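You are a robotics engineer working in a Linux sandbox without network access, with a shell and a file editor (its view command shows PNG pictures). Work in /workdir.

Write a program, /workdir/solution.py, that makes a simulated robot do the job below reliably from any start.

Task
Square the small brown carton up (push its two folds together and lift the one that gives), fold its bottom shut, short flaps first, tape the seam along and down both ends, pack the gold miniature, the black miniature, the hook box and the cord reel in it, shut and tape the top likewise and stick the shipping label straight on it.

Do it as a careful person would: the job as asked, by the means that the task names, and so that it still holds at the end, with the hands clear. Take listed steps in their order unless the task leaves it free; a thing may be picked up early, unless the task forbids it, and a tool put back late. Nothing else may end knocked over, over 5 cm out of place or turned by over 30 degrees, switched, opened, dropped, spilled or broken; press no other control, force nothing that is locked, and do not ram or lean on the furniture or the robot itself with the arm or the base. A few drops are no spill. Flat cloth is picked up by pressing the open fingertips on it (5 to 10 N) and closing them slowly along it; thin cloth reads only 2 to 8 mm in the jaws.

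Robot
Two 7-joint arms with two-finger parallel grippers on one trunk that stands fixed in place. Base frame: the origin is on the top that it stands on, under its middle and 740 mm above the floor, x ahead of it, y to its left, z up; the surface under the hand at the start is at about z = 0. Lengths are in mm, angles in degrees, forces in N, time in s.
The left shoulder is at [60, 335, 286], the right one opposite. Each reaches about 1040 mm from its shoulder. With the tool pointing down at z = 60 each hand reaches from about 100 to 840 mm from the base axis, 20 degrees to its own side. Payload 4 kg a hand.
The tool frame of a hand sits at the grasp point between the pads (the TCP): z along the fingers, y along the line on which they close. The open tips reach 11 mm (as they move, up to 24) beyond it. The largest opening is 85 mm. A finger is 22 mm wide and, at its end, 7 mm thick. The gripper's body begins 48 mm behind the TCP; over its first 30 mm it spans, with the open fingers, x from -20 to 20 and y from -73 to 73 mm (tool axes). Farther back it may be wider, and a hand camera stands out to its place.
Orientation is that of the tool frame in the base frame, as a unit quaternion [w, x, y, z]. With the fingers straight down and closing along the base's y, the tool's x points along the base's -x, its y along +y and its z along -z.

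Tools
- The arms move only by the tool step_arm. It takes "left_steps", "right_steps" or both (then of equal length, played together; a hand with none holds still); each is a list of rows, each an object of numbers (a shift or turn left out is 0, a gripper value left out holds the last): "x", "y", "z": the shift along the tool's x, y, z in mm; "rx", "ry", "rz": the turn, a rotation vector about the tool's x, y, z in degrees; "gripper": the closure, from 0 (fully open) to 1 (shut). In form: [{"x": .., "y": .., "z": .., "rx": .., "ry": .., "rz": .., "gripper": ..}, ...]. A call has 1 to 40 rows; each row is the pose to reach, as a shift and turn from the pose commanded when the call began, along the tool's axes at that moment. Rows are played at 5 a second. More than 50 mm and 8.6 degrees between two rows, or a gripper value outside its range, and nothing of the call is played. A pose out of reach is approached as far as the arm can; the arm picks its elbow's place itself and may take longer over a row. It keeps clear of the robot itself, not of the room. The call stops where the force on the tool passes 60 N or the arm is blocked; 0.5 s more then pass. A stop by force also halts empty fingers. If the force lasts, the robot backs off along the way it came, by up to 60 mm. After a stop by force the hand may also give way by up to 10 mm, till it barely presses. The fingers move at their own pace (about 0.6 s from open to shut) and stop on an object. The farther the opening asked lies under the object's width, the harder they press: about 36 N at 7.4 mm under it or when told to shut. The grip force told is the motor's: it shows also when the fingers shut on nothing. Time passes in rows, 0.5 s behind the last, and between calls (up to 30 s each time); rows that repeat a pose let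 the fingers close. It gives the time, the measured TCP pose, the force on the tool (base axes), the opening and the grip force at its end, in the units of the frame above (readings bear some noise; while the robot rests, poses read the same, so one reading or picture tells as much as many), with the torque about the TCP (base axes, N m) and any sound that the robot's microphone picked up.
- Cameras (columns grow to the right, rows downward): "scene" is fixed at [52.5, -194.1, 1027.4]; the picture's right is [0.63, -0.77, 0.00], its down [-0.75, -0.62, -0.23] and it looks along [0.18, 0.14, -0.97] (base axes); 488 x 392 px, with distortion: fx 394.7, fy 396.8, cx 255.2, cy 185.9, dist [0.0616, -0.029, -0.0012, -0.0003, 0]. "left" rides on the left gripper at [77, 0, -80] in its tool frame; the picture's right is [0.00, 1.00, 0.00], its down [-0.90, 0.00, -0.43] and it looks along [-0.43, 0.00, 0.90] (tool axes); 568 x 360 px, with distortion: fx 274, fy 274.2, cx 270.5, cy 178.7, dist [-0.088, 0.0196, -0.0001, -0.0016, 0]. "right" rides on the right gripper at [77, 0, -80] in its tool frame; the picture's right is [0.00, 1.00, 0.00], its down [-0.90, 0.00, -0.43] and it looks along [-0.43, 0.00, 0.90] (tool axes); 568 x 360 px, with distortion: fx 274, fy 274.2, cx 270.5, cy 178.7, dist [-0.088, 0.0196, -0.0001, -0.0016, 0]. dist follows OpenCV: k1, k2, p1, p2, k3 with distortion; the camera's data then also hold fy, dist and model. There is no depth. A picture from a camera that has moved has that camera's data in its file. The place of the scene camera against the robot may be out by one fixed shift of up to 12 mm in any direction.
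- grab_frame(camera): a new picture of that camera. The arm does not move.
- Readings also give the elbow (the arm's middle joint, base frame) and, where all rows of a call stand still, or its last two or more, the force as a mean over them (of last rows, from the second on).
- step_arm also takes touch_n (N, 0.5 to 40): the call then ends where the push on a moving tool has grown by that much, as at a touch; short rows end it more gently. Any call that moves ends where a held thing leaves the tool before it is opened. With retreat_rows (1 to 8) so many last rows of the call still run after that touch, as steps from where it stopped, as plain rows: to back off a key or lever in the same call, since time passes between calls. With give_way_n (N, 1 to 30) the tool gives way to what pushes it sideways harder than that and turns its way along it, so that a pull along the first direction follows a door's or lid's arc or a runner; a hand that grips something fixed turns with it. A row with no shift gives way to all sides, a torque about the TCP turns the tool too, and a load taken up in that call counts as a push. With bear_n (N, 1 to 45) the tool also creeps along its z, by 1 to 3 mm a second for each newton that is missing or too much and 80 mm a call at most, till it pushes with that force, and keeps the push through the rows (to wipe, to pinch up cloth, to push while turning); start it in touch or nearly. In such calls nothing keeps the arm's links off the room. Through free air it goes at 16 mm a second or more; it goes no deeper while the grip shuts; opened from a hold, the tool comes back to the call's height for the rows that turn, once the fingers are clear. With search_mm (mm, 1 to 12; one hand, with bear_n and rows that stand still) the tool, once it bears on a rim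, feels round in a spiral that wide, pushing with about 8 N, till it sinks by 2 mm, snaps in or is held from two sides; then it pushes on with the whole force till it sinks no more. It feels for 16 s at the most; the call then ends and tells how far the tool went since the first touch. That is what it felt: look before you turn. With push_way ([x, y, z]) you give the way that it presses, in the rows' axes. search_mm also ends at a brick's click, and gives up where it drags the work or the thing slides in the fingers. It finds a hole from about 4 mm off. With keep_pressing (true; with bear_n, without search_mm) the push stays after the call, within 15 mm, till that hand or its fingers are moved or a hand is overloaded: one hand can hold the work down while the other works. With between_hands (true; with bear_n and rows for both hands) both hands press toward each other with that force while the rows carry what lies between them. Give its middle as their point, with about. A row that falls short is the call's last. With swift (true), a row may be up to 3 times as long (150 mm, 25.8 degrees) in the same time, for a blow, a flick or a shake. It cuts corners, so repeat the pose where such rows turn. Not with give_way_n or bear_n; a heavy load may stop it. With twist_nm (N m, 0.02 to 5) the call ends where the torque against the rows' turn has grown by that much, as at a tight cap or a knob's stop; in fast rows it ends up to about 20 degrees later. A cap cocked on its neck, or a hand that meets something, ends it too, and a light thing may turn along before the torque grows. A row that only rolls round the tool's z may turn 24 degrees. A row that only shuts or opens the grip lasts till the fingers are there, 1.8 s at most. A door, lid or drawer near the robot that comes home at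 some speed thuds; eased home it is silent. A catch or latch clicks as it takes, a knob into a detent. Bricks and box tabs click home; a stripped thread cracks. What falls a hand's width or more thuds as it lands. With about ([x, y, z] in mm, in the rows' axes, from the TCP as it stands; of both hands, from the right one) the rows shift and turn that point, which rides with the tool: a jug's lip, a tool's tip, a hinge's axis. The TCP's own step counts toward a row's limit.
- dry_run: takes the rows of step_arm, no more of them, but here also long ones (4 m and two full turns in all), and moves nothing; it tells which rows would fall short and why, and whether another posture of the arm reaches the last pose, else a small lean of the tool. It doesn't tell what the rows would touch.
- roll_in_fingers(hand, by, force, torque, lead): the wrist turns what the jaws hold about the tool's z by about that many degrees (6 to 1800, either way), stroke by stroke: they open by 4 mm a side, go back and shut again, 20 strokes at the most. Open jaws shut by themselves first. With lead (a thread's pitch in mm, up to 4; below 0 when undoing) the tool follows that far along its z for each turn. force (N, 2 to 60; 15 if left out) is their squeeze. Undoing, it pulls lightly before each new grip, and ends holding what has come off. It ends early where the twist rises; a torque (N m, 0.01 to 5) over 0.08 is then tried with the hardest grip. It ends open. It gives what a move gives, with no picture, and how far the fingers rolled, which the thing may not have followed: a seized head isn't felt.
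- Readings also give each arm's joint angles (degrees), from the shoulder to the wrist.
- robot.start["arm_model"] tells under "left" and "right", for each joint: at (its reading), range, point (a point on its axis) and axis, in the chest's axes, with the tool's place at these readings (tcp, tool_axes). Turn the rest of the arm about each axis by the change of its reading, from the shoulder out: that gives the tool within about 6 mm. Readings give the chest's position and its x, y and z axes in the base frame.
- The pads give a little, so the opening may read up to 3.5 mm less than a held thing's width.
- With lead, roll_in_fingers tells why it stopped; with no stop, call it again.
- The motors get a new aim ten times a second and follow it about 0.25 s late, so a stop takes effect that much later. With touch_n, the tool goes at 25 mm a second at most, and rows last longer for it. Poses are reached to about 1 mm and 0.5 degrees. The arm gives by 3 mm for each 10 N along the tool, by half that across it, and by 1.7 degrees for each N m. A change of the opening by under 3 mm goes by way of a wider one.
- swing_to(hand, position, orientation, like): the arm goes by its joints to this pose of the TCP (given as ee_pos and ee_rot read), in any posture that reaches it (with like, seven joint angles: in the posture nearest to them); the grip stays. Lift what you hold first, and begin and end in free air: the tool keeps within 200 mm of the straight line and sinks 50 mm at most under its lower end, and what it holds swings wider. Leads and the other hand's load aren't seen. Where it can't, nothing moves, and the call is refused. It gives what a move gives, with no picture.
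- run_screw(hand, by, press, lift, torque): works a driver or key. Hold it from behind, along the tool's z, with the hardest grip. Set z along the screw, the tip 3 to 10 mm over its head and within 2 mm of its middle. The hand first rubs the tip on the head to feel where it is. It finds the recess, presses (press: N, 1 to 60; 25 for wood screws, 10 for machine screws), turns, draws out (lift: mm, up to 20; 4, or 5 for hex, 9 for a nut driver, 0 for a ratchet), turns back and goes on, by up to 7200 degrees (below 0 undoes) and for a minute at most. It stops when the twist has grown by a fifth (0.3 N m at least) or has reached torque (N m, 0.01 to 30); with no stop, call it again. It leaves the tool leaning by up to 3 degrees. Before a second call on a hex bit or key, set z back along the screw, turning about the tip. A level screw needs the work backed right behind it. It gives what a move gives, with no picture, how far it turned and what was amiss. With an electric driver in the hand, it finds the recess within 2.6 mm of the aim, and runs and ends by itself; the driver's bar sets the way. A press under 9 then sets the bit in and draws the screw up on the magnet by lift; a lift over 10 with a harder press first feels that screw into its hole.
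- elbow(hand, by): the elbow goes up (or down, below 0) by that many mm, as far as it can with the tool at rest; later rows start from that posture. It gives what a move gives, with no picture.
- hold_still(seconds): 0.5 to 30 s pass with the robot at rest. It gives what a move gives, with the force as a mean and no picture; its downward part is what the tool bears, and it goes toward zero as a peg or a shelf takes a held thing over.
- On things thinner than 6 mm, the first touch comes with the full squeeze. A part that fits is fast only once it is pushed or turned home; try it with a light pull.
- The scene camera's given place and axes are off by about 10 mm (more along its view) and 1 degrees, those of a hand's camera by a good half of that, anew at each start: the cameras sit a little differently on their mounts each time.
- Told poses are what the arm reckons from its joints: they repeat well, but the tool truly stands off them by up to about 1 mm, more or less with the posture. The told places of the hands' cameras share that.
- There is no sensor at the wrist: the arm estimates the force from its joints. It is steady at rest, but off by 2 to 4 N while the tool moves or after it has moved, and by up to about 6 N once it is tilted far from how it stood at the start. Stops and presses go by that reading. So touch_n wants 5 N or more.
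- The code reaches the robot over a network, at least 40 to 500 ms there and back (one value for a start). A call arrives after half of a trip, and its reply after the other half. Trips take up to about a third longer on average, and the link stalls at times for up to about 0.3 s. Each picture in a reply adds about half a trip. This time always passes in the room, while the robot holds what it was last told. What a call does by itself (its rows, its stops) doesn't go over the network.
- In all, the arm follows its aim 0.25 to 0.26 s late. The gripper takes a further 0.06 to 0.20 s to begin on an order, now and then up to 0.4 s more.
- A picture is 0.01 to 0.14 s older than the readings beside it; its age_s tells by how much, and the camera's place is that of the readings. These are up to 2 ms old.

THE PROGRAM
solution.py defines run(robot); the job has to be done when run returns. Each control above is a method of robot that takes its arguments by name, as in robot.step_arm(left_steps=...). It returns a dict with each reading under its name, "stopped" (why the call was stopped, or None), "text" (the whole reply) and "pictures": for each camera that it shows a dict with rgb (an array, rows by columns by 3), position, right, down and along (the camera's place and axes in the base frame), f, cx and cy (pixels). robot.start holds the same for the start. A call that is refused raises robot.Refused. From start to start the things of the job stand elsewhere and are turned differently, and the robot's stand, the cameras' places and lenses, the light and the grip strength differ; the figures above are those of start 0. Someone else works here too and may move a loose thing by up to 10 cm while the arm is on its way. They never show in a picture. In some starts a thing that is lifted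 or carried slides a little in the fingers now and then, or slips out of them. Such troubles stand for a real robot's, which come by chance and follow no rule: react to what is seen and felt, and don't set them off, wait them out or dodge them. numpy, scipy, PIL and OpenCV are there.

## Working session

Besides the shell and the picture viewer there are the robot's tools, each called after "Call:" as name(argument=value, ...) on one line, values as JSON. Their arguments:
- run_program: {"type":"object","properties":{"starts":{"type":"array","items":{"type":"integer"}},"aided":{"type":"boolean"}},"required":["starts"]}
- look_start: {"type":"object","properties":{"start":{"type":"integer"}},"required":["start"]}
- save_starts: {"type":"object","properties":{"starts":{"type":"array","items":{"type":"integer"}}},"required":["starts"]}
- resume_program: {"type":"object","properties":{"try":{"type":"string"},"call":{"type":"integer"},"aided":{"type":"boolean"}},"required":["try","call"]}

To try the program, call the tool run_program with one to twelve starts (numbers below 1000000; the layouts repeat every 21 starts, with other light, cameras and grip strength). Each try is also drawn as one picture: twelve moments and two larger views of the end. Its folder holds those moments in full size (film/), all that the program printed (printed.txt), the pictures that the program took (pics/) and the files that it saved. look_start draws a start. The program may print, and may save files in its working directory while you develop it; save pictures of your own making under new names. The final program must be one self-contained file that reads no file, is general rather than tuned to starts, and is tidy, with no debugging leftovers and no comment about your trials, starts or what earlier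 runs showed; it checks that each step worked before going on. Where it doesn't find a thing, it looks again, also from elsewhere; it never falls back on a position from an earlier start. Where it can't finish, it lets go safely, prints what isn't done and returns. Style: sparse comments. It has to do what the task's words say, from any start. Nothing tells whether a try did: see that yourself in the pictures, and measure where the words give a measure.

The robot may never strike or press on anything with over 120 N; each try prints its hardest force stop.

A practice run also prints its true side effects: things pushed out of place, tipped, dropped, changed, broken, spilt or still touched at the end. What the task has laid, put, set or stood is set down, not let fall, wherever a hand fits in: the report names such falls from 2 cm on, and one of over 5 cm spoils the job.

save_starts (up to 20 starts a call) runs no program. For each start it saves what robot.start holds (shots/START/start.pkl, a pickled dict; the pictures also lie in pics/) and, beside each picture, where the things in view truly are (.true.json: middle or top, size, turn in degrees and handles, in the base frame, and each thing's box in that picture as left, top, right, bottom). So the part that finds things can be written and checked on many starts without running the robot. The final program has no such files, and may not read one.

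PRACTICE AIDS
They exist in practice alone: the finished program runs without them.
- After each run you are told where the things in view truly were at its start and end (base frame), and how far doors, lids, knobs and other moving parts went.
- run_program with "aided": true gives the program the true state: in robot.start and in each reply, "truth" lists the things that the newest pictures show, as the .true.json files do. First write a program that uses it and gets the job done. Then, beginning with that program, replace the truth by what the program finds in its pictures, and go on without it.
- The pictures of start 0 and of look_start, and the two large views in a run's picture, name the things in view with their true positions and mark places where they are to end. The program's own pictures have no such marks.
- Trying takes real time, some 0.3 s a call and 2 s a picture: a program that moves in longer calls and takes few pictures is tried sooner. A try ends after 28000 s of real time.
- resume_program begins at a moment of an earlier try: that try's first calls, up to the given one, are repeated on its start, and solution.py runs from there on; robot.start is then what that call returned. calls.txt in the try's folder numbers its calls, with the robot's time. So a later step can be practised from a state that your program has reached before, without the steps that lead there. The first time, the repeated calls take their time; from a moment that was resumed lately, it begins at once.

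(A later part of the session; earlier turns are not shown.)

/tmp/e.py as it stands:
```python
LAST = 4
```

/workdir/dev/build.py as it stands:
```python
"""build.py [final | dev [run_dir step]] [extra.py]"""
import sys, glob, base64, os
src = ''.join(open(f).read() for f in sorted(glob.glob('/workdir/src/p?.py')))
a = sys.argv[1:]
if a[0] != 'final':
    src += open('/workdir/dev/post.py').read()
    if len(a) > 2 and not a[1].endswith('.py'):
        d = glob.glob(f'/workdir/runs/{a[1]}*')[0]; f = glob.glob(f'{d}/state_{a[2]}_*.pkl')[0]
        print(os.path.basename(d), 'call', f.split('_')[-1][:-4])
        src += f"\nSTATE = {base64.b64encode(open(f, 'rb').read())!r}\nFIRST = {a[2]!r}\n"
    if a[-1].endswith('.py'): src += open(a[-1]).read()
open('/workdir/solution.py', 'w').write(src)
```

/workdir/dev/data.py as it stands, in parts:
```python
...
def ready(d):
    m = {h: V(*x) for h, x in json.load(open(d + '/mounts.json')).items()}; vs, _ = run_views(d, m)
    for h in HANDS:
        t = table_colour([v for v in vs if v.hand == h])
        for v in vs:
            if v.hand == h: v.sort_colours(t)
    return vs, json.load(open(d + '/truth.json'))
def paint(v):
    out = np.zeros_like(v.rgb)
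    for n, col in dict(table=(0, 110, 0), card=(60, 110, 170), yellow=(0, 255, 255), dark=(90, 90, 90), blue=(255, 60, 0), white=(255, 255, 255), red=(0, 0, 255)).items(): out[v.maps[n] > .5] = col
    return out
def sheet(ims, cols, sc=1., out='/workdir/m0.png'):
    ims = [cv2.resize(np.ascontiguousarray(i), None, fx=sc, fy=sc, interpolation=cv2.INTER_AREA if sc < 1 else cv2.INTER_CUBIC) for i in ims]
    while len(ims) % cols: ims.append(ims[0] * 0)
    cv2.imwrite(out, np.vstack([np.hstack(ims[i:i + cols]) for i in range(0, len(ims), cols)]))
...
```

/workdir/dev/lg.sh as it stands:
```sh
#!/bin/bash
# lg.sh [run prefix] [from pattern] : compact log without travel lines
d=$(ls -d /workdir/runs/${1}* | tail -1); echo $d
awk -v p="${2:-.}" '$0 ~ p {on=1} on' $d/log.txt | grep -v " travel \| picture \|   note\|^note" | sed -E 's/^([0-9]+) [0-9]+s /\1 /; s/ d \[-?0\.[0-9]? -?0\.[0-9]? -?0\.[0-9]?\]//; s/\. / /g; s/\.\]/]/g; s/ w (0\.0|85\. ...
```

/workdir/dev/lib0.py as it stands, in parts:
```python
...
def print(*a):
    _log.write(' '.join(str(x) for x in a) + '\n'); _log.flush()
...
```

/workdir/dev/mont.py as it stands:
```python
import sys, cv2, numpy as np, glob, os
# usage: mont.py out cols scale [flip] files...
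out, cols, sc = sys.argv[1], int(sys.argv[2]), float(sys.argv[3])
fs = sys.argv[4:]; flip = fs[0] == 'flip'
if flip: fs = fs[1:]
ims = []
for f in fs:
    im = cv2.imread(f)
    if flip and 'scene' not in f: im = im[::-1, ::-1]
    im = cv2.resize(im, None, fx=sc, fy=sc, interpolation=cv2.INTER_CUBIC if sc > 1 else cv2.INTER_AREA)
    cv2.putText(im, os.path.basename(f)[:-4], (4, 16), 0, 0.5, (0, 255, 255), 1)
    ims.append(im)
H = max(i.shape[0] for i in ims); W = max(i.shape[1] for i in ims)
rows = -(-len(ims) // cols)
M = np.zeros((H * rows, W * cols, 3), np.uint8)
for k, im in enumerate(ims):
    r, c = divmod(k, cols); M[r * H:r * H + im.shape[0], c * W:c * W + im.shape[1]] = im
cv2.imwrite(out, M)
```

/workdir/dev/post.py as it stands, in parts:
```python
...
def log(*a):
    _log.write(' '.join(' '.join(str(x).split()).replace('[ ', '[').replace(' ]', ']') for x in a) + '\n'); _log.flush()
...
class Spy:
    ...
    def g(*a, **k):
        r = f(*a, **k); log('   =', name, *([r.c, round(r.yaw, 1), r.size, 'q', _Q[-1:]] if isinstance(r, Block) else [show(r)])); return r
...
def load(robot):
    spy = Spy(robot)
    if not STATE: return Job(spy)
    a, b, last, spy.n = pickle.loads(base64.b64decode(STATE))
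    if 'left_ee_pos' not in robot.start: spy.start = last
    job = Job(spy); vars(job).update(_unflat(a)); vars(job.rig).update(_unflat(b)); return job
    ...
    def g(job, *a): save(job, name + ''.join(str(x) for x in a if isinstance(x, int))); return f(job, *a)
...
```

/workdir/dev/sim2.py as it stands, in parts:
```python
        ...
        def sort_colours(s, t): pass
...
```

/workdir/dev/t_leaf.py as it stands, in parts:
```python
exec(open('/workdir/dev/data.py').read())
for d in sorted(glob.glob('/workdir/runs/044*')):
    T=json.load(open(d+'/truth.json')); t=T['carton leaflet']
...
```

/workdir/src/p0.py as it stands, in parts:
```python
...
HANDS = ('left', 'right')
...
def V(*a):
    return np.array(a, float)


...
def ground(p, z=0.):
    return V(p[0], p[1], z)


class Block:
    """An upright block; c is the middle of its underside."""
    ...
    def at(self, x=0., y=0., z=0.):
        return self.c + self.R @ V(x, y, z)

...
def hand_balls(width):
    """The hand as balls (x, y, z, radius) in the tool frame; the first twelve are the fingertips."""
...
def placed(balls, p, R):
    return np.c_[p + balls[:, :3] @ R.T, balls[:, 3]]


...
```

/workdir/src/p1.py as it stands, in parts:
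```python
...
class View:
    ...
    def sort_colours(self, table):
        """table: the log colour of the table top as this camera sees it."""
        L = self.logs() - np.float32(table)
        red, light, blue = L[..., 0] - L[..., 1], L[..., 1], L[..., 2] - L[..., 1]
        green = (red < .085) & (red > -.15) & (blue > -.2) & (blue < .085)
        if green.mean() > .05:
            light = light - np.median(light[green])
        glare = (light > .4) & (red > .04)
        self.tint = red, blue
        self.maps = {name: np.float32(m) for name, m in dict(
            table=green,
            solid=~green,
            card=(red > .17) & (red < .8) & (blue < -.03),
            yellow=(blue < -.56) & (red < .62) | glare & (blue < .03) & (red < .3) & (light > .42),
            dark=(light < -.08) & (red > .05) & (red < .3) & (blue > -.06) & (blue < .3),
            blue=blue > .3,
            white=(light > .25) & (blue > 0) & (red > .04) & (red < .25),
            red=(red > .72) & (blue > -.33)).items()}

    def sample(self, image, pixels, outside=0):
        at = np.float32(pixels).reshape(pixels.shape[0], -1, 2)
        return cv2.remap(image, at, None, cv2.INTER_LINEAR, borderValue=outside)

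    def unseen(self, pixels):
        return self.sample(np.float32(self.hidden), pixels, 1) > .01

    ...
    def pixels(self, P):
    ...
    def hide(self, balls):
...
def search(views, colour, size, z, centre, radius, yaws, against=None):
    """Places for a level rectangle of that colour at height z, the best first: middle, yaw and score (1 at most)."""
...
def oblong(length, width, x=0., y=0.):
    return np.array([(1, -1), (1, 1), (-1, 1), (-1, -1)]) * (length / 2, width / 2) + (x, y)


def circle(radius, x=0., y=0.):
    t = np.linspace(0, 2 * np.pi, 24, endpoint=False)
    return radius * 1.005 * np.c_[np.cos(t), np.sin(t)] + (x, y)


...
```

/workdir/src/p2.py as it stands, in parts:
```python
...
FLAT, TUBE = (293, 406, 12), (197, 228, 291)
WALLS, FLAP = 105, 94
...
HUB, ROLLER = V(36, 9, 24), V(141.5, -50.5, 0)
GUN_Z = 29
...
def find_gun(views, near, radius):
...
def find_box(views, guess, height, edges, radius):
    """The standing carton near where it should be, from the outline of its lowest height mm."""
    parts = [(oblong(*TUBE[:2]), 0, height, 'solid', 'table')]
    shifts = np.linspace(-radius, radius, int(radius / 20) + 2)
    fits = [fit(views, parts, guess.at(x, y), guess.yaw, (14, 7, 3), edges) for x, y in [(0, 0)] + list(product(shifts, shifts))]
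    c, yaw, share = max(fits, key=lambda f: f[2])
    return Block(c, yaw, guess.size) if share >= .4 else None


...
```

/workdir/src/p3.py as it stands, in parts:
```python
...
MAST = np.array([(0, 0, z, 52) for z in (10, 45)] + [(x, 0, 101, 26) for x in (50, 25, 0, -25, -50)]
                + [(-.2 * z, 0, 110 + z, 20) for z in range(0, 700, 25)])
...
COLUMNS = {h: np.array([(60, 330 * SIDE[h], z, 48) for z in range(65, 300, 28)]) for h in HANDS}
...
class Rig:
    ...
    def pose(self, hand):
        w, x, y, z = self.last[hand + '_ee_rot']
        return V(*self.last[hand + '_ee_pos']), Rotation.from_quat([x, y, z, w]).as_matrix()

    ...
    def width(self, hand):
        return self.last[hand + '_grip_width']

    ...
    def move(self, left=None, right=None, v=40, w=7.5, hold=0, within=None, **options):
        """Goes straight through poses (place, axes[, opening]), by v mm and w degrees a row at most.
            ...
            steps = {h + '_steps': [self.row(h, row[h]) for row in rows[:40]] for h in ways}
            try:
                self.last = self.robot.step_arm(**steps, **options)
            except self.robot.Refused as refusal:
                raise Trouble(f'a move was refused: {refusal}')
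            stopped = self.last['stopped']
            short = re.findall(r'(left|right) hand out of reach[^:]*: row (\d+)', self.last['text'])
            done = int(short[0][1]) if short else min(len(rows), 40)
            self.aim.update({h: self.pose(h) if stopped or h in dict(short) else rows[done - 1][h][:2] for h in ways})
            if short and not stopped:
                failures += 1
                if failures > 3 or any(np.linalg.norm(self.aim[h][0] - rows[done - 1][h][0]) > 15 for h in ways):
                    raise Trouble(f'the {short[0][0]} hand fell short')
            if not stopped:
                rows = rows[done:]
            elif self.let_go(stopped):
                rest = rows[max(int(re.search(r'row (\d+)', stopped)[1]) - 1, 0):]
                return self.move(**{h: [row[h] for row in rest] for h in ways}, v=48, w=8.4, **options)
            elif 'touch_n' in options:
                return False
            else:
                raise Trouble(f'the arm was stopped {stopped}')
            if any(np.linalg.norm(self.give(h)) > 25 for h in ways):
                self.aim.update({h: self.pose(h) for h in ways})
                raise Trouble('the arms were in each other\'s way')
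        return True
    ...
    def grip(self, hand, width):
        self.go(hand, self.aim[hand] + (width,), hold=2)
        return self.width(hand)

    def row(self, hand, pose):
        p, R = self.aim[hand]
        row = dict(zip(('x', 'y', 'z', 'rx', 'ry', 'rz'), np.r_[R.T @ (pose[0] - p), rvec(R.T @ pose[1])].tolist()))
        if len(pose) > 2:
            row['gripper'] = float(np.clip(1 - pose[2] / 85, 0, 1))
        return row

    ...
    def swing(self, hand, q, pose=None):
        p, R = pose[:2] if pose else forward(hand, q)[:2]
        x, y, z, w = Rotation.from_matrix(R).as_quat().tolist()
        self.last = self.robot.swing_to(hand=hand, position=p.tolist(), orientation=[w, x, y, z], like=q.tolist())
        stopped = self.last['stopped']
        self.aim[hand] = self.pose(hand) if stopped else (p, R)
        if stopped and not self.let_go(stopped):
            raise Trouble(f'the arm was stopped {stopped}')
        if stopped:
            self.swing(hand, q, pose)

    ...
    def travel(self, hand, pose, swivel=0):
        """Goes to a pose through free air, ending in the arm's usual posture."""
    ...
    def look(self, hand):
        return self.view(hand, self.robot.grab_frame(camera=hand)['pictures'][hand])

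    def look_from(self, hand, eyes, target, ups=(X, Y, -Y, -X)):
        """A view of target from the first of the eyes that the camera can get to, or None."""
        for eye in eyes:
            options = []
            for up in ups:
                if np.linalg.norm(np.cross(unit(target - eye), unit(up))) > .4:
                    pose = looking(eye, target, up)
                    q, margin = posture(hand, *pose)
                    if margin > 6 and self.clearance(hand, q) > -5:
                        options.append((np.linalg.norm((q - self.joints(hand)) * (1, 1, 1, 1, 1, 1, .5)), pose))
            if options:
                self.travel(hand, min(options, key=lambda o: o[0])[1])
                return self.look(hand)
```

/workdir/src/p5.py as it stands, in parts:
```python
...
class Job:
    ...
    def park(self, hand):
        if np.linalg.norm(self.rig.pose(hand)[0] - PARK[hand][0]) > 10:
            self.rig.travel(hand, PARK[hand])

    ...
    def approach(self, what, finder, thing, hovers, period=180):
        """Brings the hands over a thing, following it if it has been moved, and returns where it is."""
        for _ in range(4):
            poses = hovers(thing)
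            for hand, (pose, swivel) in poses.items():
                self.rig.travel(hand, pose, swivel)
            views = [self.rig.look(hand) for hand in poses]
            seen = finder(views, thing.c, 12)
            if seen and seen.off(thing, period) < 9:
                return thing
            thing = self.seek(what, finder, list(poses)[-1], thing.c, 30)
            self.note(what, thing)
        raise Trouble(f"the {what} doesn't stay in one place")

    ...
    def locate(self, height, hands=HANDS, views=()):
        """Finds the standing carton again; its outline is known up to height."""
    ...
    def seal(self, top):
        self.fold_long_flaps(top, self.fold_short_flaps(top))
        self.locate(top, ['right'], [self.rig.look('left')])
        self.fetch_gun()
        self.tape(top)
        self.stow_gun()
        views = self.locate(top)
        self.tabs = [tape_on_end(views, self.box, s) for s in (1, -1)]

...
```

```bash
cd /workdir && python3 - <<'E'
s=open('src/p3.py').read()
s=s.replace("""            self.aim.update({h: self.pose(h) if stopped or h in dict(short) else rows[done - 1][h][:2] for h in ways})
""","""            resting = {h: self.aim[h] for h in HANDS if h not in ways}
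            self.aim.update({h: rows[done - 1][h][:2] for h in ways})
            self.aim.update({h: self.pose(h) for h in HANDS if stopped or h in dict(short)})
""")
s=s.replace("""return self.move(**{h: [row[h] for row in rest] for h in ways}, v=48, w=8.4, **options)""","""return self.move(**resting, **{h: [row[h] for row in rest] for h in ways}, v=48, w=8.4, **options)""")
s=s.replace("""        self.aim[hand] = self.pose(hand) if stopped else (p, R)
""","""        self.aim.update({h: self.pose(h) for h in HANDS} if stopped else {hand: (p, R)})
""")
s=s.replace("""    def look_from(self, hand, eyes""","""    def look_past_fingers(self, hand):
        if self.width(hand) < 80 and not len(self.load[hand]):
            self.grip(hand, 85)
        return self.look(hand)

    def look_from(self, hand, eyes""")
s=s.replace("""                self.travel(hand, min(options, key=lambda o: o[0])[1])
                return self.look(hand)""","""                self.travel(hand, min(options, key=lambda o: o[0])[1])
                return self.look_past_fingers(hand)""")
open('src/p3.py','w').write(s)
s=open('src/p5.py').read()
s=s.replace("views = [self.rig.look(hand) for hand in poses]","views = [self.rig.look_past_fingers(hand) for hand in poses]")
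s=s.replace("""        self.locate(top, ['right'], [self.rig.look('left')])
""","""        eyes = [self.box.at(0, y, top + z) for y, z in ((-230, 270), (-260, 250), (-290, 290))]
        self.locate(top, ['right'], filter(None, [self.rig.look_from('right', eyes, self.box.at(z=top - 40))]))
""")
open('src/p5.py','w').write(s)
s=open('src/p2.py').read()
s=s.replace("""    parts = [(oblong(*TUBE[:2]), 0, height, 'solid', 'table')]
""","""    # The flaps that it stands on may be bent, so they count only when the top can't be used.
    low = height - WALLS if 'top' in edges else 0
    edges = edges[1:] if low else edges
    parts = [(oblong(*TUBE[:2]), low, height, 'solid', 'table')]
""")
open('src/p2.py','w').write(s)
E
ls runs/050*/*.pkl; python3 dev/build.py dev 050 3 /tmp/e.py
```

```text
runs/050_start12/state_1_27.pkl
runs/050_start12/state_2_59.pkl
runs/050_start12/state_3_85.pkl
050_start12 call 85
```

Call:
resume_program(try="050_start12", call=85, aided=true)

```text
start 12: the program ran to its end; ended at 399 s after 66 calls; force stops 0; side effects: parcel back bottom is still touched; parcel front bottom is still touched; picture: runs/053_start12/film.png
truly, at the start (base frame, mm): gold miniature middle [250.0, 284.0, 51.0], turned 51.0 degrees; small brown carton inside top [70.0, -71.0, 99.0], turned -90.0 degrees; black miniature middle [300.0, 243.0, 51.0], turned 51.0 degrees; hook box middle [415.0, 150.0, 24.0], turned 51.0 degrees; cord reel middle [354.0, 200.0, 30.0], turned 51.0 degrees; shipping label middle [339.0, -346.0, 75.0], turned -90.0 degrees; carton leaflet middle [540.0, -166.0, 133.0], turned -90.0 degrees; order board middle [335.0, 215.0, 6.0], turned 51.0 degrees; label feeder middle [365.0, -346.0, 38.0], turned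 -90.0 degrees; small brown carton left top flap middle [210.0, -56.0, 9.0], turned to 0.0 degrees (shut 90.0, open 0.0); small brown carton front top flap middle [214.0, -71.0, 2.0], turned to 0.0 degrees (shut 90.0, open 0.0); blue team shirt middle [654.0, 220.0, 31.0], its own corners (two of the hem, then the upper outer ends) [[686.0, 232.0, 9.0], [660.0, 238.0, 1.0], [596.0, 307.0, 1.0], [681.0, 121.0, 2.0]], the middle of its top edge [610.0, 204.0, 2.0], 21% lying open; small brown carton back top flap middle [214.0, -261.0, 12.0], turned to 0.0 degrees (shut 90.0, open 0.0)
truly, at the end (base frame, mm): small brown carton middle [352.0, -103.0, 146.0], turned 89.0 degrees; gold miniature middle [250.0, 284.0, 51.0], turned 51.0 degrees; black miniature middle [300.0, 243.0, 51.0], turned 51.0 degrees; hook box middle [415.0, 150.0, 24.0], turned 51.0 degrees; cord reel middle [354.0, 200.0, 30.0], turned 51.0 degrees; shipping label middle [339.0, -346.0, 75.0], turned -90.0 degrees; small brown carton left bottom flap middle [256.0, -162.0, 193.0], turned to 89.7 degrees (shut 90.0, open 0.0); small brown carton back bottom flap middle [207.0, -94.0, 199.0], turned to 87.3 degrees (shut 90.0, open 0.0); small brown carton front bottom flap middle [304.0, -102.0, 198.0], turned to 88.1 degrees (shut 90.0, open 0.0); small brown carton left wall middle [254.0, -210.0, 146.0], turned to 88.0 degrees (shut 90.0, open 0.0); small brown carton right bottom flap middle [255.0, -35.0, 193.0], turned to 89.7 degrees (shut 90.0, open 0.0); small brown carton back wall middle [159.0, -93.0, 147.0], turned to 92.0 degrees (shut 90.0, open 0.0); small brown carton left top flap middle [254.0, -210.0, 51.0], turned to 0.1 degrees (shut 90.0, open 0.0); small brown carton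 back top flap middle [158.0, -93.0, 48.0], turned to -0.9 degrees (shut 90.0, open 0.0); small brown carton front top flap middle [346.0, -103.0, 47.0], turned to 7.1 degrees (shut 90.0, open 0.0); red tape gun middle [130.0, -481.0, 29.0], turned 5.0 degrees
truly, parts that move: small brown carton left top flap turns from 90 (shut) to 0 (open) degrees: 0 at the start, 0 to 0.2 on the way, 0.1 at the end; small brown carton front top flap turns from 90 (shut) to 0 (open) degrees: 0 at the start, -0.1 to 7.4 on the way, 7.1 at the end; small brown carton back top flap turns from 90 (shut) to 0 (open) degrees: 0 at the start, -0.9 to 2.1 on the way, -0.9 at the end; small brown carton back wall turns from 90 (shut) to 0 (open) degrees: 178 at the start, 51 to 178 on the way, 92 at the end; small brown carton left wall turns from 90 (shut) to 0 (open) degrees: 2 at the start, 2 to 129 on the way, 88 at the end; small brown carton back bottom flap turns from 90 (shut) to 0 (open) degrees: 0 at the start, -2.2 to 87.3 on the way, 87.3 at the end; small brown carton left bottom flap turns from 90 (shut) to 0 (open) degrees: 0 at the start, 0 to 94 on the way, 89.7 at the end; small brown carton front bottom flap turns from 90 (shut) to 0 (open) degrees: 0 at the start, -5.7 to 88.6 on the way, 88.1 at the end
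TROUBLE the tape gun doesn't stay in one place
```

```bash
cd /workdir && dev/lg.sh 053 "fold_long_flaps:1270\|find_box" 170
```

```text
/workdir/runs/053_start12
= find_box [259 -94.9 0] -2.3 [197 228 199] q [0.52]
T W=88 bB=87 body[352,-103,146]/89/90 fB=88 fT=7 in[256,-102,191]/89 lB=90 red tape gun[130,-481,29]/5/0
= find_gun None
T W=88 bB=87 body[352,-103,146]/89/90 fB=88 fT=7 in[256,-102,191]/89 lB=90
= find_gun [131.1 -479.7 0] 5.2 [307 125 58] q [0.0]
= find_gun None
= find_gun [131.3 -479.7 0] 5.4 [307 125 58] q [0.0]
= find_gun None
= find_gun [130.9 -479.7 0] 5.4 [307 125 58] q [0.84]
= find_gun None
= find_gun [131.2 -479.9 0] 5.1 [307 125 58] q [0.0]
TROUBLE the tape gun doesn't stay in one placeawk: warning: escape sequence `\|' treated as plain `|'
```

```bash
cd /workdir && cat > dev/pic.py <<'E'
import sys, json, glob, os, time, pickle
exec(open('/workdir/dev/data.py').read())
exec(''.join(open(f'/workdir/src/{p}.py').read() for p in ('p3', 'p4', 'p5')))
def state(run, name='*'):
    fs = sorted(glob.glob(f'/workdir/runs/{run}*/state_{name}_*.pkl'), key=lambda f: int(f.split('_')[-1][:-4]))
    return pickle.load(open(fs[-1], 'rb'))
def pics(run, pat='t'): return sorted(glob.glob(f'/workdir/runs/{run}*/pics/*{pat}.png'))
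def view(f, st, width=85):
    v = load(f, st[1]['mounts']); v.hidden[:] = 0
    b = placed(hand_balls(width)[:19], *v.tool); b[:, 3] += 4; v.hide(np.vstack([b, MAST + (0, 0, 0, 4)] + [c + (0, 0, 0, 7) for c in COLUMNS.values()]))
    v.sort_colours(st[1]['table'][v.hand]); return v
E
cat > /tmp/t.py <<'E'
exec(open('/workdir/dev/pic.py').read())
st=state('053'); fs=pics('053'); print([os.path.basename(f) for f in fs])
v=view(fs[2],st); near=V(131,-480,0)
top=GUN_Z+HUB[2]
for hub,_,s in search([v],'red',(58,58),top,near,52,[0,45])[:2]:
    print('hub',hub,s)
    for h,y,m in search([v],'red',(120,20),GUN_Z+14,hub,150,range(0,180,4)): print('  ',h,y,m,np.linalg.norm(h-hub))
p=paint(v); p[v.hidden>0]//=2
sheet([v.rgb[...,::-1],p],2)
E
python3 /tmp/t.py
```

```text
Traceback (most recent call last):
  File "/tmp/t.py", line 1, in <module>
    exec(open('/workdir/dev/pic.py').read())
    ~~~~^^^^^^^^^^^^^^^^^^^^^^^^^^^^^^^^^^^^
  File "<string>", line 2, in <module>
  File "<string>", line 14, in <module>
ModuleNotFoundError: No module named 'lay'
```

View /workdir/m0.png

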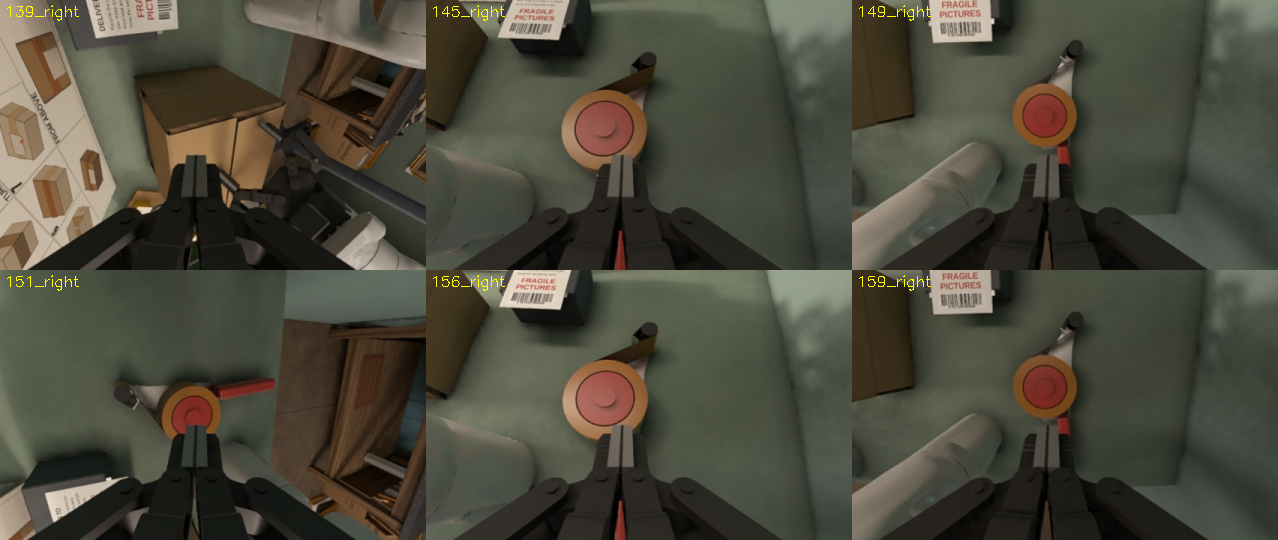

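```bash
cd /workdir && sed -i '1s/.*/import sys, json, glob, os, time, pickle; sys.path.insert(0, "\/workdir\/dev")/' dev/pic.py && python3 /tmp/t.py
```

```text
['114_right.png', '140_right.png', '143_right.png', '150_right.png', '153_right.png', '155_right.png', '161_right.png', '164_right.png', '167_right.png', '171_right.png', '175_right.png', '177_right.png', '184_right.png', '187_right.png', '189_right.png']
hub [ 122. -531.    0.] 0.0
   [ 122. -681.    0.] 0 0.0 150.0
   [  65. -669.    0.] 0 0.0 149.30840565755165
   [ 176. -669.    0.] 0 0.0 148.18906842274163
   [  20. -639.    0.] 0 0.0 148.55302083767936
hub [ 149. -528.    0.] 0.0
   [ 149. -678.    0.] 0 0.0 150.0
   [  92. -666.    0.] 0 0.0 149.30840565755165
   [ 203. -666.    0.] 0 0.0 148.18906842274163
   [  47. -636.    0.] 0 0.0 148.55302083767936
```

```bash
cd /workdir && sed -i 's/fs\[2\]/fs[3]/; s/print(\[os.*//' /tmp/t.py && python3 /tmp/t.py
```

```text
hub [  83. -498.    0.] -0.3755219
   [  50. -507.    0.] 4 0.62284714 34.20526275297414
   [  -4. -507.    0.] 0 0.2871618 87.46427842267951
   [  56. -645.    0.] 24 0.0 149.4590244849738
   [   2. -624.    0.] 0 0.0 149.78985279383915
```

View /workdir/m0.png

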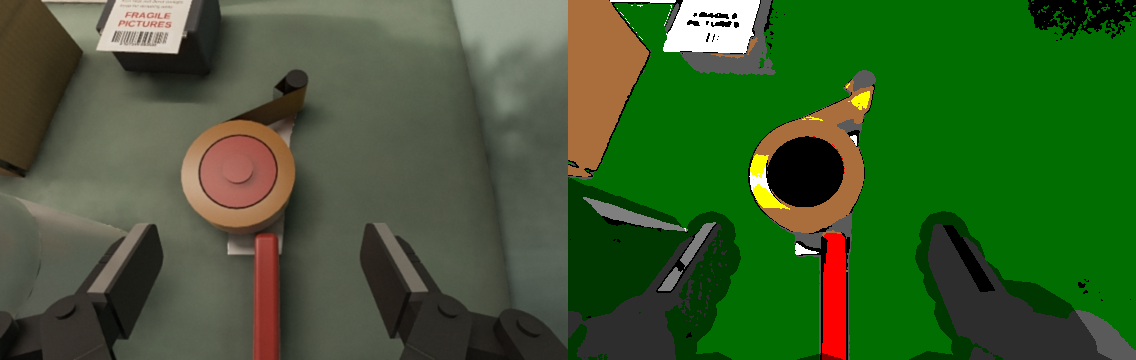

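```bash
cd /workdir && cat > /tmp/t.py <<'E'
exec(open('/workdir/dev/pic.py').read())
def rep(v,g):
    out=[]
    for r in (22,45):
        P=np.array([g.at(*c,53) for c in circle(r,*HUB[:2])]); px=v.pixels(P); ok=~v.unseen(px)[:,0]
        if ok.sum()<12: return
        a,b=[v.sample(t,px)[ok,0]*100 for t in v.tint]
        out+= [np.percentile(a,[0,50,100]).round(), np.percentile(b,[0,50,100]).round(),'|']
    print(v.name,*out)
st=state('053'); g=Block((130.5,-480.5,0),5,(1,1,1))
for f in pics('053')[3:7]: rep(view(f,st),g)
for d in sorted(glob.glob('/workdir/runs/044*')):
    vs,T=ready(d); t=T['red tape gun']; print(d[-7:])
    for v in vs:
        if v.hand=='right': rep(v,Block(ground(t['centre']),t['yaw'],(1,1,1)))
E
python3 /tmp/t.py
```

```text
150_right [49. 56. 64.] [6. 6. 8.] | [21. 36. 45.] [-42. -21.   0.] |
153_right [ 85.  95. 101.] [-1.  1.  4.] | [42. 48. 50.] [-68. -60. -34.] |
155_right [ 95. 103. 108.] [-4. -1.  1.] | [46. 49. 51.] [-72. -64. -49.] |
161_right [49. 56. 64.] [6. 7. 7.] | [21. 36. 45.] [-42. -22.   0.] |
_start0
032_right [117. 121. 124.] [-9. -7. -5.] | [52. 54. 55.] [-80. -76. -71.] |
036_right [111. 118. 123.] [-10.  -6.  -3.] | [52. 54. 55.] [-83. -79. -76.] |
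start10
000_right [102. 110. 112.] [-4. -3.  0.] | [48. 49. 50.] [-66. -63. -60.] |
003_right [101. 108. 114.] [-5. -3.  0.] | [47. 49. 50.] [-66. -63. -59.] |
022_right [101. 106. 109.] [-4. -2.  2.] | [47. 48. 49.] [-59. -56. -50.] |
031_right [107. 109. 113.] [-5. -3.  0.] | [48. 48. 50.] [-64. -62. -56.] |
035_right [100. 105. 110.] [-4. -2.  1.] | [48. 50. 52.] [-68. -64. -56.] |
start14
003_right [118. 122. 129.] [-12.  -8.  -1.] | [53. 54. 58.] [-93. -86. -79.] |
023_right [123. 125. 132.] [-16. -10.  -4.] | [51. 54. 57.] [-91. -79. -72.] |
027_right [117. 121. 125.] [-12.  -6.  -3.] | [54. 56. 57.] [-93. -88. -79.] |
032_right [120. 126. 131.] [-12.  -9.  -4.] | [53. 54. 57.] [-91. -84. -72.] |
036_right [ 95. 101. 111.] [-8. -1.  3.] | [49. 53. 55.] [-91. -67. -45.] |
_start3
029_right [114. 118. 122.] [-10.  -6.  -3.] | [50. 52. 71.] [-79. -72. -62.] |
033_right [107. 111. 116.] [-6. -3.  1.] | [48. 51. 53.] [-74. -68. -59.] |
_start5
032_right [120. 121. 123.] [-8. -6. -5.] | [51. 53. 54.] [-81. -76. -70.] |
036_right [112. 115. 119.] [-6. -4. -2.] | [51. 53. 54.] [-80. -76. -71.] |
_start7
034_right [116. 119. 123.] [-8. -5. -3.] | [51. 53. 54.] [-75. -72. -66.] |
038_right [112. 117. 121.] [-9. -5. -3.] | [51. 53. 54.] [-81. -74. -70.] |
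```

```bash
cd /workdir && sed -i 's/red=(red > .72) & (blue > -.33))/red=(red > .33) \& (blue > .12 - .37 * red))/' src/p1.py && grep -n "red=(red" src/p1.py && python3 dev/t_find.py | cut -d'|' -f1,4,10 && cat > /tmp/t.py <<'E'
exec(open('/workdir/dev/pic.py').read())
st=state('053')
for f in pics('053')[3:9]:
    b=find_gun([view(f,st)],V(131,-480,0),12); print(b and (b.c,b.yaw))
E
python3 /tmp/t.py; python3 dev/build.py dev 050 3 /tmp/e.py
```

```text
40:            red=(red > .33) & (blue > .12 - .37 * red)).items()}
_start0 | gun -0.3,-0.4,0.4 q0.92/1.52 | leaf -3.6,18.2,-0.2 q453.0 
start10 | gun 0.7,0.3,0.6 q0.94/1.52 | leaf -2.6,113.4,1.0 q440.0 
start14 | gun 1.2,0.2,0.2 q0.96/1.53 | leaf -2.6,19.0,0.1 q459.0 
_start3 | gun -2.8,-1.2,-0.4 q0.75/1.43 | leaf -5.9,45.3,-0.5 q501.0 
_start5 | gun -1.2,0.8,0.2 q0.90/1.52 | leaf -4.2,9.6,-0.1 q445.0 
_start7 | gun 0.1,0.1,0.5 q0.91/1.56 | leaf -2.0,22.2,-0.1 q458.0 
(array([ 131.2, -479.9,    0. ]), 6.084442970196676)
(array([ 131.3, -479.8,    0. ]), 5.266176184806511)
(array([ 130.7, -479.4,    0. ]), 5.623216296830009)
(array([ 130.8, -480.2,    0. ]), 5.955739860602392)
(array([ 131.3, -480. ,    0. ]), 5.28269754551377)
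(array([ 130.7, -479.6,    0. ]), 5.581960753524953)
050_start12 call 85
```

Call:
resume_program(try="050_start12", call=85, aided=true)

```text
start 12: the program ran to its end; ended at 320 s after 41 calls; force stops 1, the hardest at 60 N; side effects: parcel back bottom is still touched; parcel front bottom is still touched; parcel gun is still touched; picture: runs/054_start12/film.png
truly, at the start (base frame, mm): gold miniature middle [250.0, 284.0, 51.0], turned 51.0 degrees; small brown carton inside top [70.0, -71.0, 99.0], turned -90.0 degrees; black miniature middle [300.0, 243.0, 51.0], turned 51.0 degrees; hook box middle [415.0, 150.0, 24.0], turned 51.0 degrees; cord reel middle [354.0, 200.0, 30.0], turned 51.0 degrees; shipping label middle [339.0, -346.0, 75.0], turned -90.0 degrees; carton leaflet middle [540.0, -166.0, 133.0], turned -90.0 degrees; order board middle [335.0, 215.0, 6.0], turned 51.0 degrees; label feeder middle [365.0, -346.0, 38.0], turned -90.0 degrees; small brown carton left top flap middle [210.0, -56.0, 9.0], turned to 0.0 degrees (shut 90.0, open 0.0); small brown carton front top flap middle [214.0, -71.0, 2.0], turned to 0.0 degrees (shut 90.0, open 0.0); blue team shirt middle [654.0, 220.0, 31.0], its own corners (two of the hem, then the upper outer ends) [[686.0, 232.0, 9.0], [660.0, 238.0, 1.0], [596.0, 307.0, 1.0], [681.0, 121.0, 2.0]], the middle of its top edge [610.0, 204.0, 2.0], 21% lying open; small brown carton back top flap middle [214.0, -261.0, 12.0], turned to 0.0 degrees (shut 90.0, open 0.0)
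truly, at the end (base frame, mm): small brown carton middle [352.0, -104.0, 146.0], turned 89.0 degrees; gold miniature middle [250.0, 284.0, 51.0], turned 51.0 degrees; black miniature middle [300.0, 243.0, 51.0], turned 51.0 degrees; hook box middle [415.0, 150.0, 24.0], turned 51.0 degrees; cord reel middle [354.0, 200.0, 30.0], turned 51.0 degrees; shipping label middle [339.0, -346.0, 75.0], turned -90.0 degrees; small brown carton left bottom flap middle [256.0, -163.0, 193.0], turned to 89.7 degrees (shut 90.0, open 0.0); small brown carton back bottom flap middle [207.0, -95.0, 202.0], turned to 84.6 degrees (shut 90.0, open 0.0); small brown carton front bottom flap middle [304.0, -103.0, 200.0], turned to 86.1 degrees (shut 90.0, open 0.0); red tape gun middle [433.0, -231.0, 459.0], turned 12.0 degrees; small brown carton left wall middle [254.0, -211.0, 146.0], turned to 88.0 degrees (shut 90.0, open 0.0); small brown carton right bottom flap middle [255.0, -36.0, 193.0], turned to 89.7 degrees (shut 90.0, open 0.0); small brown carton back wall middle [159.0, -95.0, 147.0], turned to 92.0 degrees (shut 90.0, open 0.0); small brown carton left top flap middle [253.0, -211.0, 51.0], turned to 0.2 degrees (shut 90.0, open 0.0); small brown carton right wall middle [257.0, 13.0, 146.0], turned to 88.0 degrees (shut 90.0, open 0.0); small brown carton back top flap middle [158.0, -95.0, 48.0], turned to -0.7 degrees (shut 90.0, open 0.0)
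truly, parts that move: small brown carton left top flap turns from 90 (shut) to 0 (open) degrees: 0 at the start, 0 to 0.2 on the way, 0.2 at the end; small brown carton front top flap turns from 90 (shut) to 0 (open) degrees: 0 at the start, 0 to 7.1 on the way, 7.1 at the end; small brown carton back top flap turns from 90 (shut) to 0 (open) degrees: 0 at the start, -0.7 to 2.1 on the way, -0.7 at the end; small brown carton right bottom flap turns from 90 (shut) to 0 (open) degrees: 0.7 at the start, 0.7 to 94.2 on the way, 89.7 at the end; small brown carton left bottom flap turns from 90 (shut) to 0 (open) degrees: 0.8 at the start, 0.8 to 94 on the way, 89.7 at the end; small brown carton front bottom flap turns from 90 (shut) to 0 (open) degrees: 1.2 at the start, -5.7 to 88.5 on the way, 86.1 at the end; small brown carton right wall turns from 90 (shut) to 0 (open) degrees: 86.9 at the start, 86.9 to 88 on the way, 88 at the end; small brown carton left wall turns from 90 (shut) to 0 (open) degrees: 86.9 at the start, 86.9 to 88 on the way, 88 at the end
TROUBLE the arm was stopped stopped (right hand): the force on the tool passed its limit at 60 N (the readings are from after the stop); the commanded pose is now the measured one
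```

```bash
cd /workdir && dev/lg.sh 054 "find_box" 170
```

```text
/workdir/runs/054_start12
= find_box [258.6 -95.6 0] -2.1 [197 228 199] q [0.51]
T W=88 bB=87 body[352,-104,146]/89/90 fB=88 in[255,-103,191]/89 lB=90 rB=90 red tape gun[130,-481,29]/5/0
= find_gun [130.7 -479.9 0] 5.9 [307 125 58] q [0.57]
116 fetch_gun:1297 r [81 -502 84] F [0 -2 0] w 55.1
T W=88 bB=87 body[352,-104,146]/89/90 fB=88 in[255,-103,191]/89 lB=90 rB=90
117 fetch_gun:1298 r [81 -502 29] F [1 -2 -1] w 55.1
118 fetch_gun:1298 r [80 -502 28] F [0 -3 0] w 22.4
T W=88 bB=87 body[352,-104,146]/89/90 fB=88 in[255,-103,191]/89 lB=90 rB=90 red tape gun[130,-480,29]/5/0
T W=88 bB=87 body[352,-104,146]/89/90 fB=88 in[255,-103,191]/89 lB=90 rB=90
= hub_in_hand [3 1.2 -1 -0.5]
120 fetch_gun:1303 r [80 -502 189] F [0 -2 -6] w 22.4
T W=88 bB=87 body[352,-104,146]/89/90 fB=88 in[255,-103,191]/89 lB=90 rB=90 red tape gun[129,-480,188]/5/1
125 STOP stopped (right hand): the force on the tool passed its limit at 60 N (the readings are from after the stop); t ('l', [248.0, -151.7, 218.1], [-3.8, -0.8, 5.0]) (
TROUBLE the arm was stopped stopped (right hand): the force on the tool passed its limit at 60 N (the readings are from after the stop); the commanded pose is now the mea
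```

```bash
cd /workdir && tail -8 runs/054*/log.txt | cut -c1-330; ls runs/054*/film runs/054*/pics | tail -22 | tr '\n' ' '; python3 dev/mont.py m0.png 3 0.85 $(ls runs/054*/film/*.png | tail -3)
```

```text
T W=88 bB=87 body[352,-104,146]/89/90 fB=88 in[255,-103,191]/89 lB=90 rB=90
= hub_in_hand [3. 1.2 -1. -0.5]
120 306s fetch_gun:1303 r [80 -502 189] d [-0.1 0.3 0.1] F [0 -2 -6] w 22.4
T W=88 bB=87 body[352,-104,146]/89/90 fB=88 in[255,-103,191]/89 lB=90 rB=90 red tape gun[129,-480,188]/5/1
123 316s park:994 travel r [300 -401 330] d [-0.2 -0.6 -0.2] F [0 -1 -5] w 22.1 q [-18 -8 -1 110 0 78 18]
125 STOP stopped (right hand): the force on the tool passed its limit at 60 N (the readings are from after the stop); t ('l', [248.0, -151.7, 218.1], [-3.8, -0.8, 5.0]) ('r', [395.9, -255.0, 490.3], [1.0, 0.2, -6.7])
125 320s tape:1330 travel r [396 -255 490] d [0. 0. 0.] F [1 0 -7] w 22.1 q [-8 5 -7 70 -16 106 -7]
TROUBLE the arm was stopped stopped (right hand): the force on the tool passed its limit at 60 N (the readings are from after the stop); the commanded pose is now the measured one
04_256s.png 05_270s.png 06_270s.png 07_288s.png 08_304s.png 09_320s.png 10_320s.png 11_320s.png  runs/054_start12/pics: 115_right.json 115_right.png 141_right.json 141_right.png 143_right.json 143_right.png 150_right.json 150_right.png 155_right.json 155_right.png 162_scene.json 162_scene.png 
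```

View /workdir/runs/054_start12/film.png

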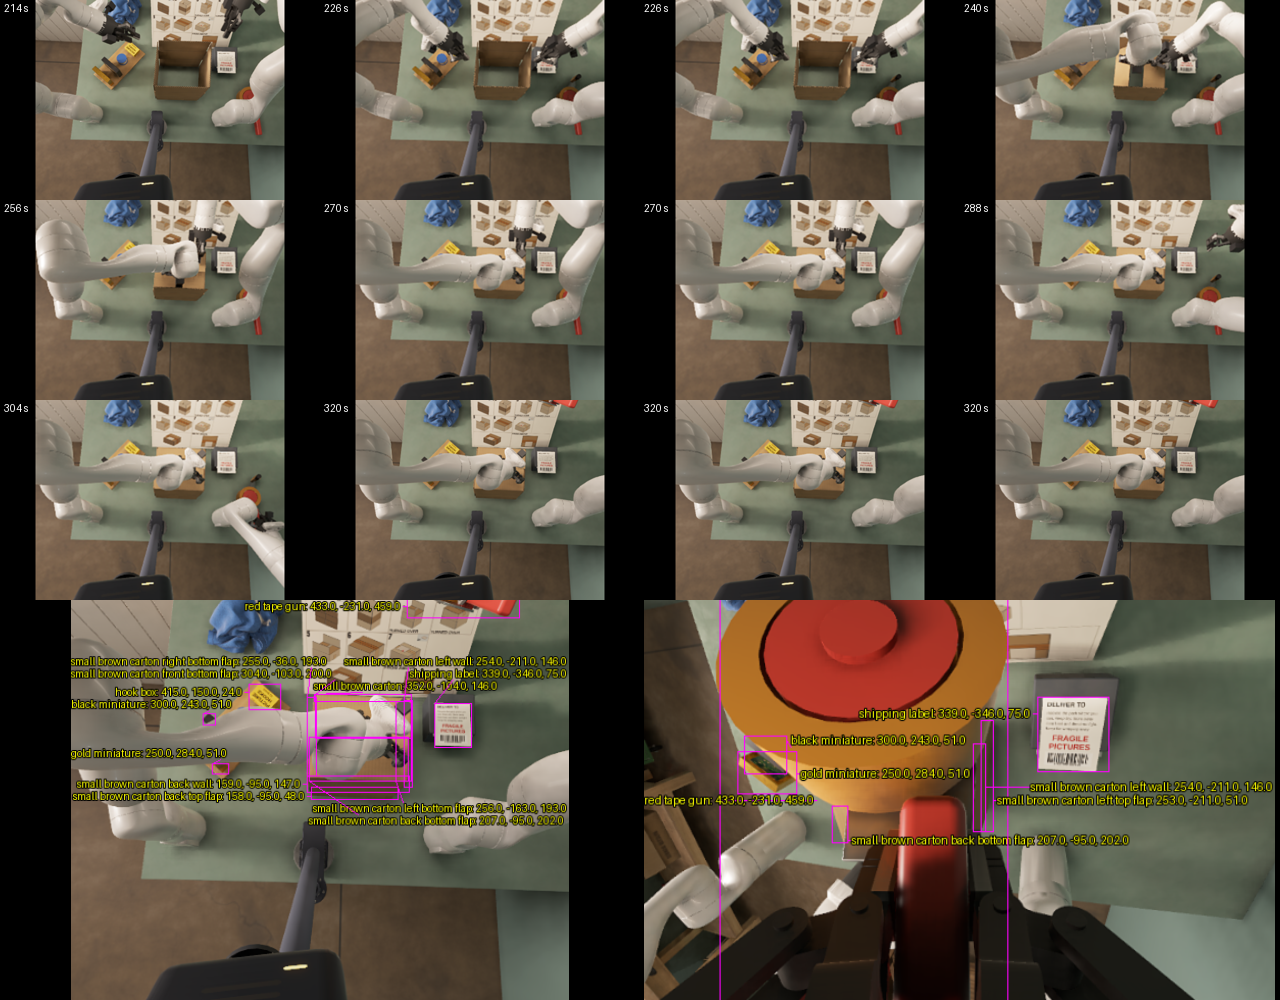

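```bash
cd /workdir && cat > /tmp/x.py <<'E'
def custom(job, rig):
    job.park('left'); job.park('right')
    for eye, t in (((330,-150,480),(750,-200,700)), ((300,-400,480),(750,-250,700)), ((300,-300,450),(400,-700,750))):
        log(rig.look_from('right', [V(*eye)], V(*t), [Z, -Z, Y, -Y]))
    job.park('right')
    for eye, t in (((330,150,480),(750,100,700)), ((300,300,450),(650,500,700))):
        log(rig.look_from('left', [V(*eye)], V(*t), [Z, -Z, Y, -Y]))
E
python3 dev/build.py dev 045 1 /tmp/x.py
```

```text
045_start12 call 27
```

Call:
resume_program(try="045_start12", call=27)

```text
start 12: the program ran to its end; ended at 114 s after 17 calls; force stops 0; side effects: none; picture: runs/055_start12/film.png
truly, at the start (base frame, mm): gold miniature middle [250.0, 284.0, 51.0], turned 51.0 degrees; small brown carton inside top [70.0, -71.0, 99.0], turned -90.0 degrees; black miniature middle [300.0, 243.0, 51.0], turned 51.0 degrees; hook box middle [415.0, 150.0, 24.0], turned 51.0 degrees; cord reel middle [354.0, 200.0, 30.0], turned 51.0 degrees; shipping label middle [339.0, -346.0, 75.0], turned -90.0 degrees; carton leaflet middle [540.0, -166.0, 133.0], turned -90.0 degrees; order board middle [335.0, 215.0, 6.0], turned 51.0 degrees; label feeder middle [365.0, -346.0, 38.0], turned -90.0 degrees; small brown carton left top flap middle [210.0, -56.0, 9.0], turned to 0.0 degrees (shut 90.0, open 0.0); small brown carton front top flap middle [214.0, -71.0, 2.0], turned to 0.0 degrees (shut 90.0, open 0.0); blue team shirt middle [654.0, 220.0, 31.0], its own corners (two of the hem, then the upper outer ends) [[686.0, 232.0, 9.0], [660.0, 238.0, 1.0], [596.0, 307.0, 1.0], [681.0, 121.0, 2.0]], the middle of its top edge [610.0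, 204.0, 2.0], 21% lying open; small brown carton back top flap middle [214.0, -261.0, 12.0], turned to 0.0 degrees (shut 90.0, open 0.0)
truly, at the end (base frame, mm): gold miniature middle [250.0, 284.0, 51.0], turned 51.0 degrees; small brown carton inside top [70.0, -71.0, 99.0], turned -90.0 degrees; black miniature middle [300.0, 243.0, 51.0], turned 51.0 degrees; hook box middle [415.0, 150.0, 24.0], turned 51.0 degrees; cord reel middle [354.0, 200.0, 30.0], turned 51.0 degrees; shipping label middle [339.0, -346.0, 75.0], turned -90.0 degrees; label feeder middle [365.0, -346.0, 38.0], turned -90.0 degrees; red tape gun middle [130.0, -481.0, 29.0], turned 5.0 degrees; small brown carton back top flap middle [214.0, -261.0, 12.0], turned to 0.0 degrees (shut 90.0, open 0.0); small brown carton back wall middle [115.0, -261.0, 12.0], turned to 178.0 degrees (shut 90.0, open 0.0); carton leaflet middle [540.0, -166.0, 133.0], turned -90.0 degrees; small brown carton back bottom flap middle [16.0, -261.0, 12.0], turned to 0.0 degrees (shut 90.0, open 0.0)
truly, parts that move: small brown carton left top flap turns from 90 (shut) to 0 (open) degrees: 0 at the start, 0 to 0 on the way, 0 at the end; small brown carton front top flap turns from 90 (shut) to 0 (open) degrees: 0 at the start, 0 to 0 on the way, 0 at the end; small brown carton back top flap turns from 90 (shut) to 0 (open) degrees: 0 at the start, 0 to 0 on the way, 0 at the end; small brown carton back wall turns from 90 (shut) to 0 (open) degrees: 178 at the start, 178 to 178 on the way, 178 at the end; small brown carton left wall turns from 90 (shut) to 0 (open) degrees: 2 at the start, 2 to 2 on the way, 2 at the end; small brown carton back bottom flap turns from 90 (shut) to 0 (open) degrees: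 0 at the start, 0 to 0 on the way, 0 at the end
```

```bash
cd /workdir && cat runs/055*/log.txt | cut -c1-150; python3 dev/mont.py m0.png 3 0.8 $(ls runs/055*/pics/*t.png | tail -5)
```

```text
28 74s park:994 travel r [300 -400 330] d [0. -0.1 0.] F [0 0 -1] w 85.3 q [-17 -8 0 110 0 78 17]
32 86s travel r [407 -159 560] d [-0.1 0. -0.3] F [1 0 0] w 85.3 q [74 -9 -4 128 -86 -86 -119]
33 picture right
<<run_path>.View object at 0x7fa4b39017f0>
37 98s travel r [376 -374 556] d [-0.2 0.5 -0.1] F [1 -1 0] w 85.3 q [-83 -20 -1 133 -86 100 -67]
38 picture right
<<run_path>.View object at 0x7fa4b3906c10>
None
40 104s park:994 travel r [300 -400 330] d [0.4 0.1 -0.2] F [1 0 -1] w 85.3 q [-20 -8 -4 109 0 78 17]
43 114s travel l [406 141 560] d [-0.5 -0.1 0.5] F [-3 -3 3] w 85.3 q [71 -17 -3 133 -78 -70 -119]
44 picture left
<<run_path>.View object at 0x7fa4b3906d50>
None
```

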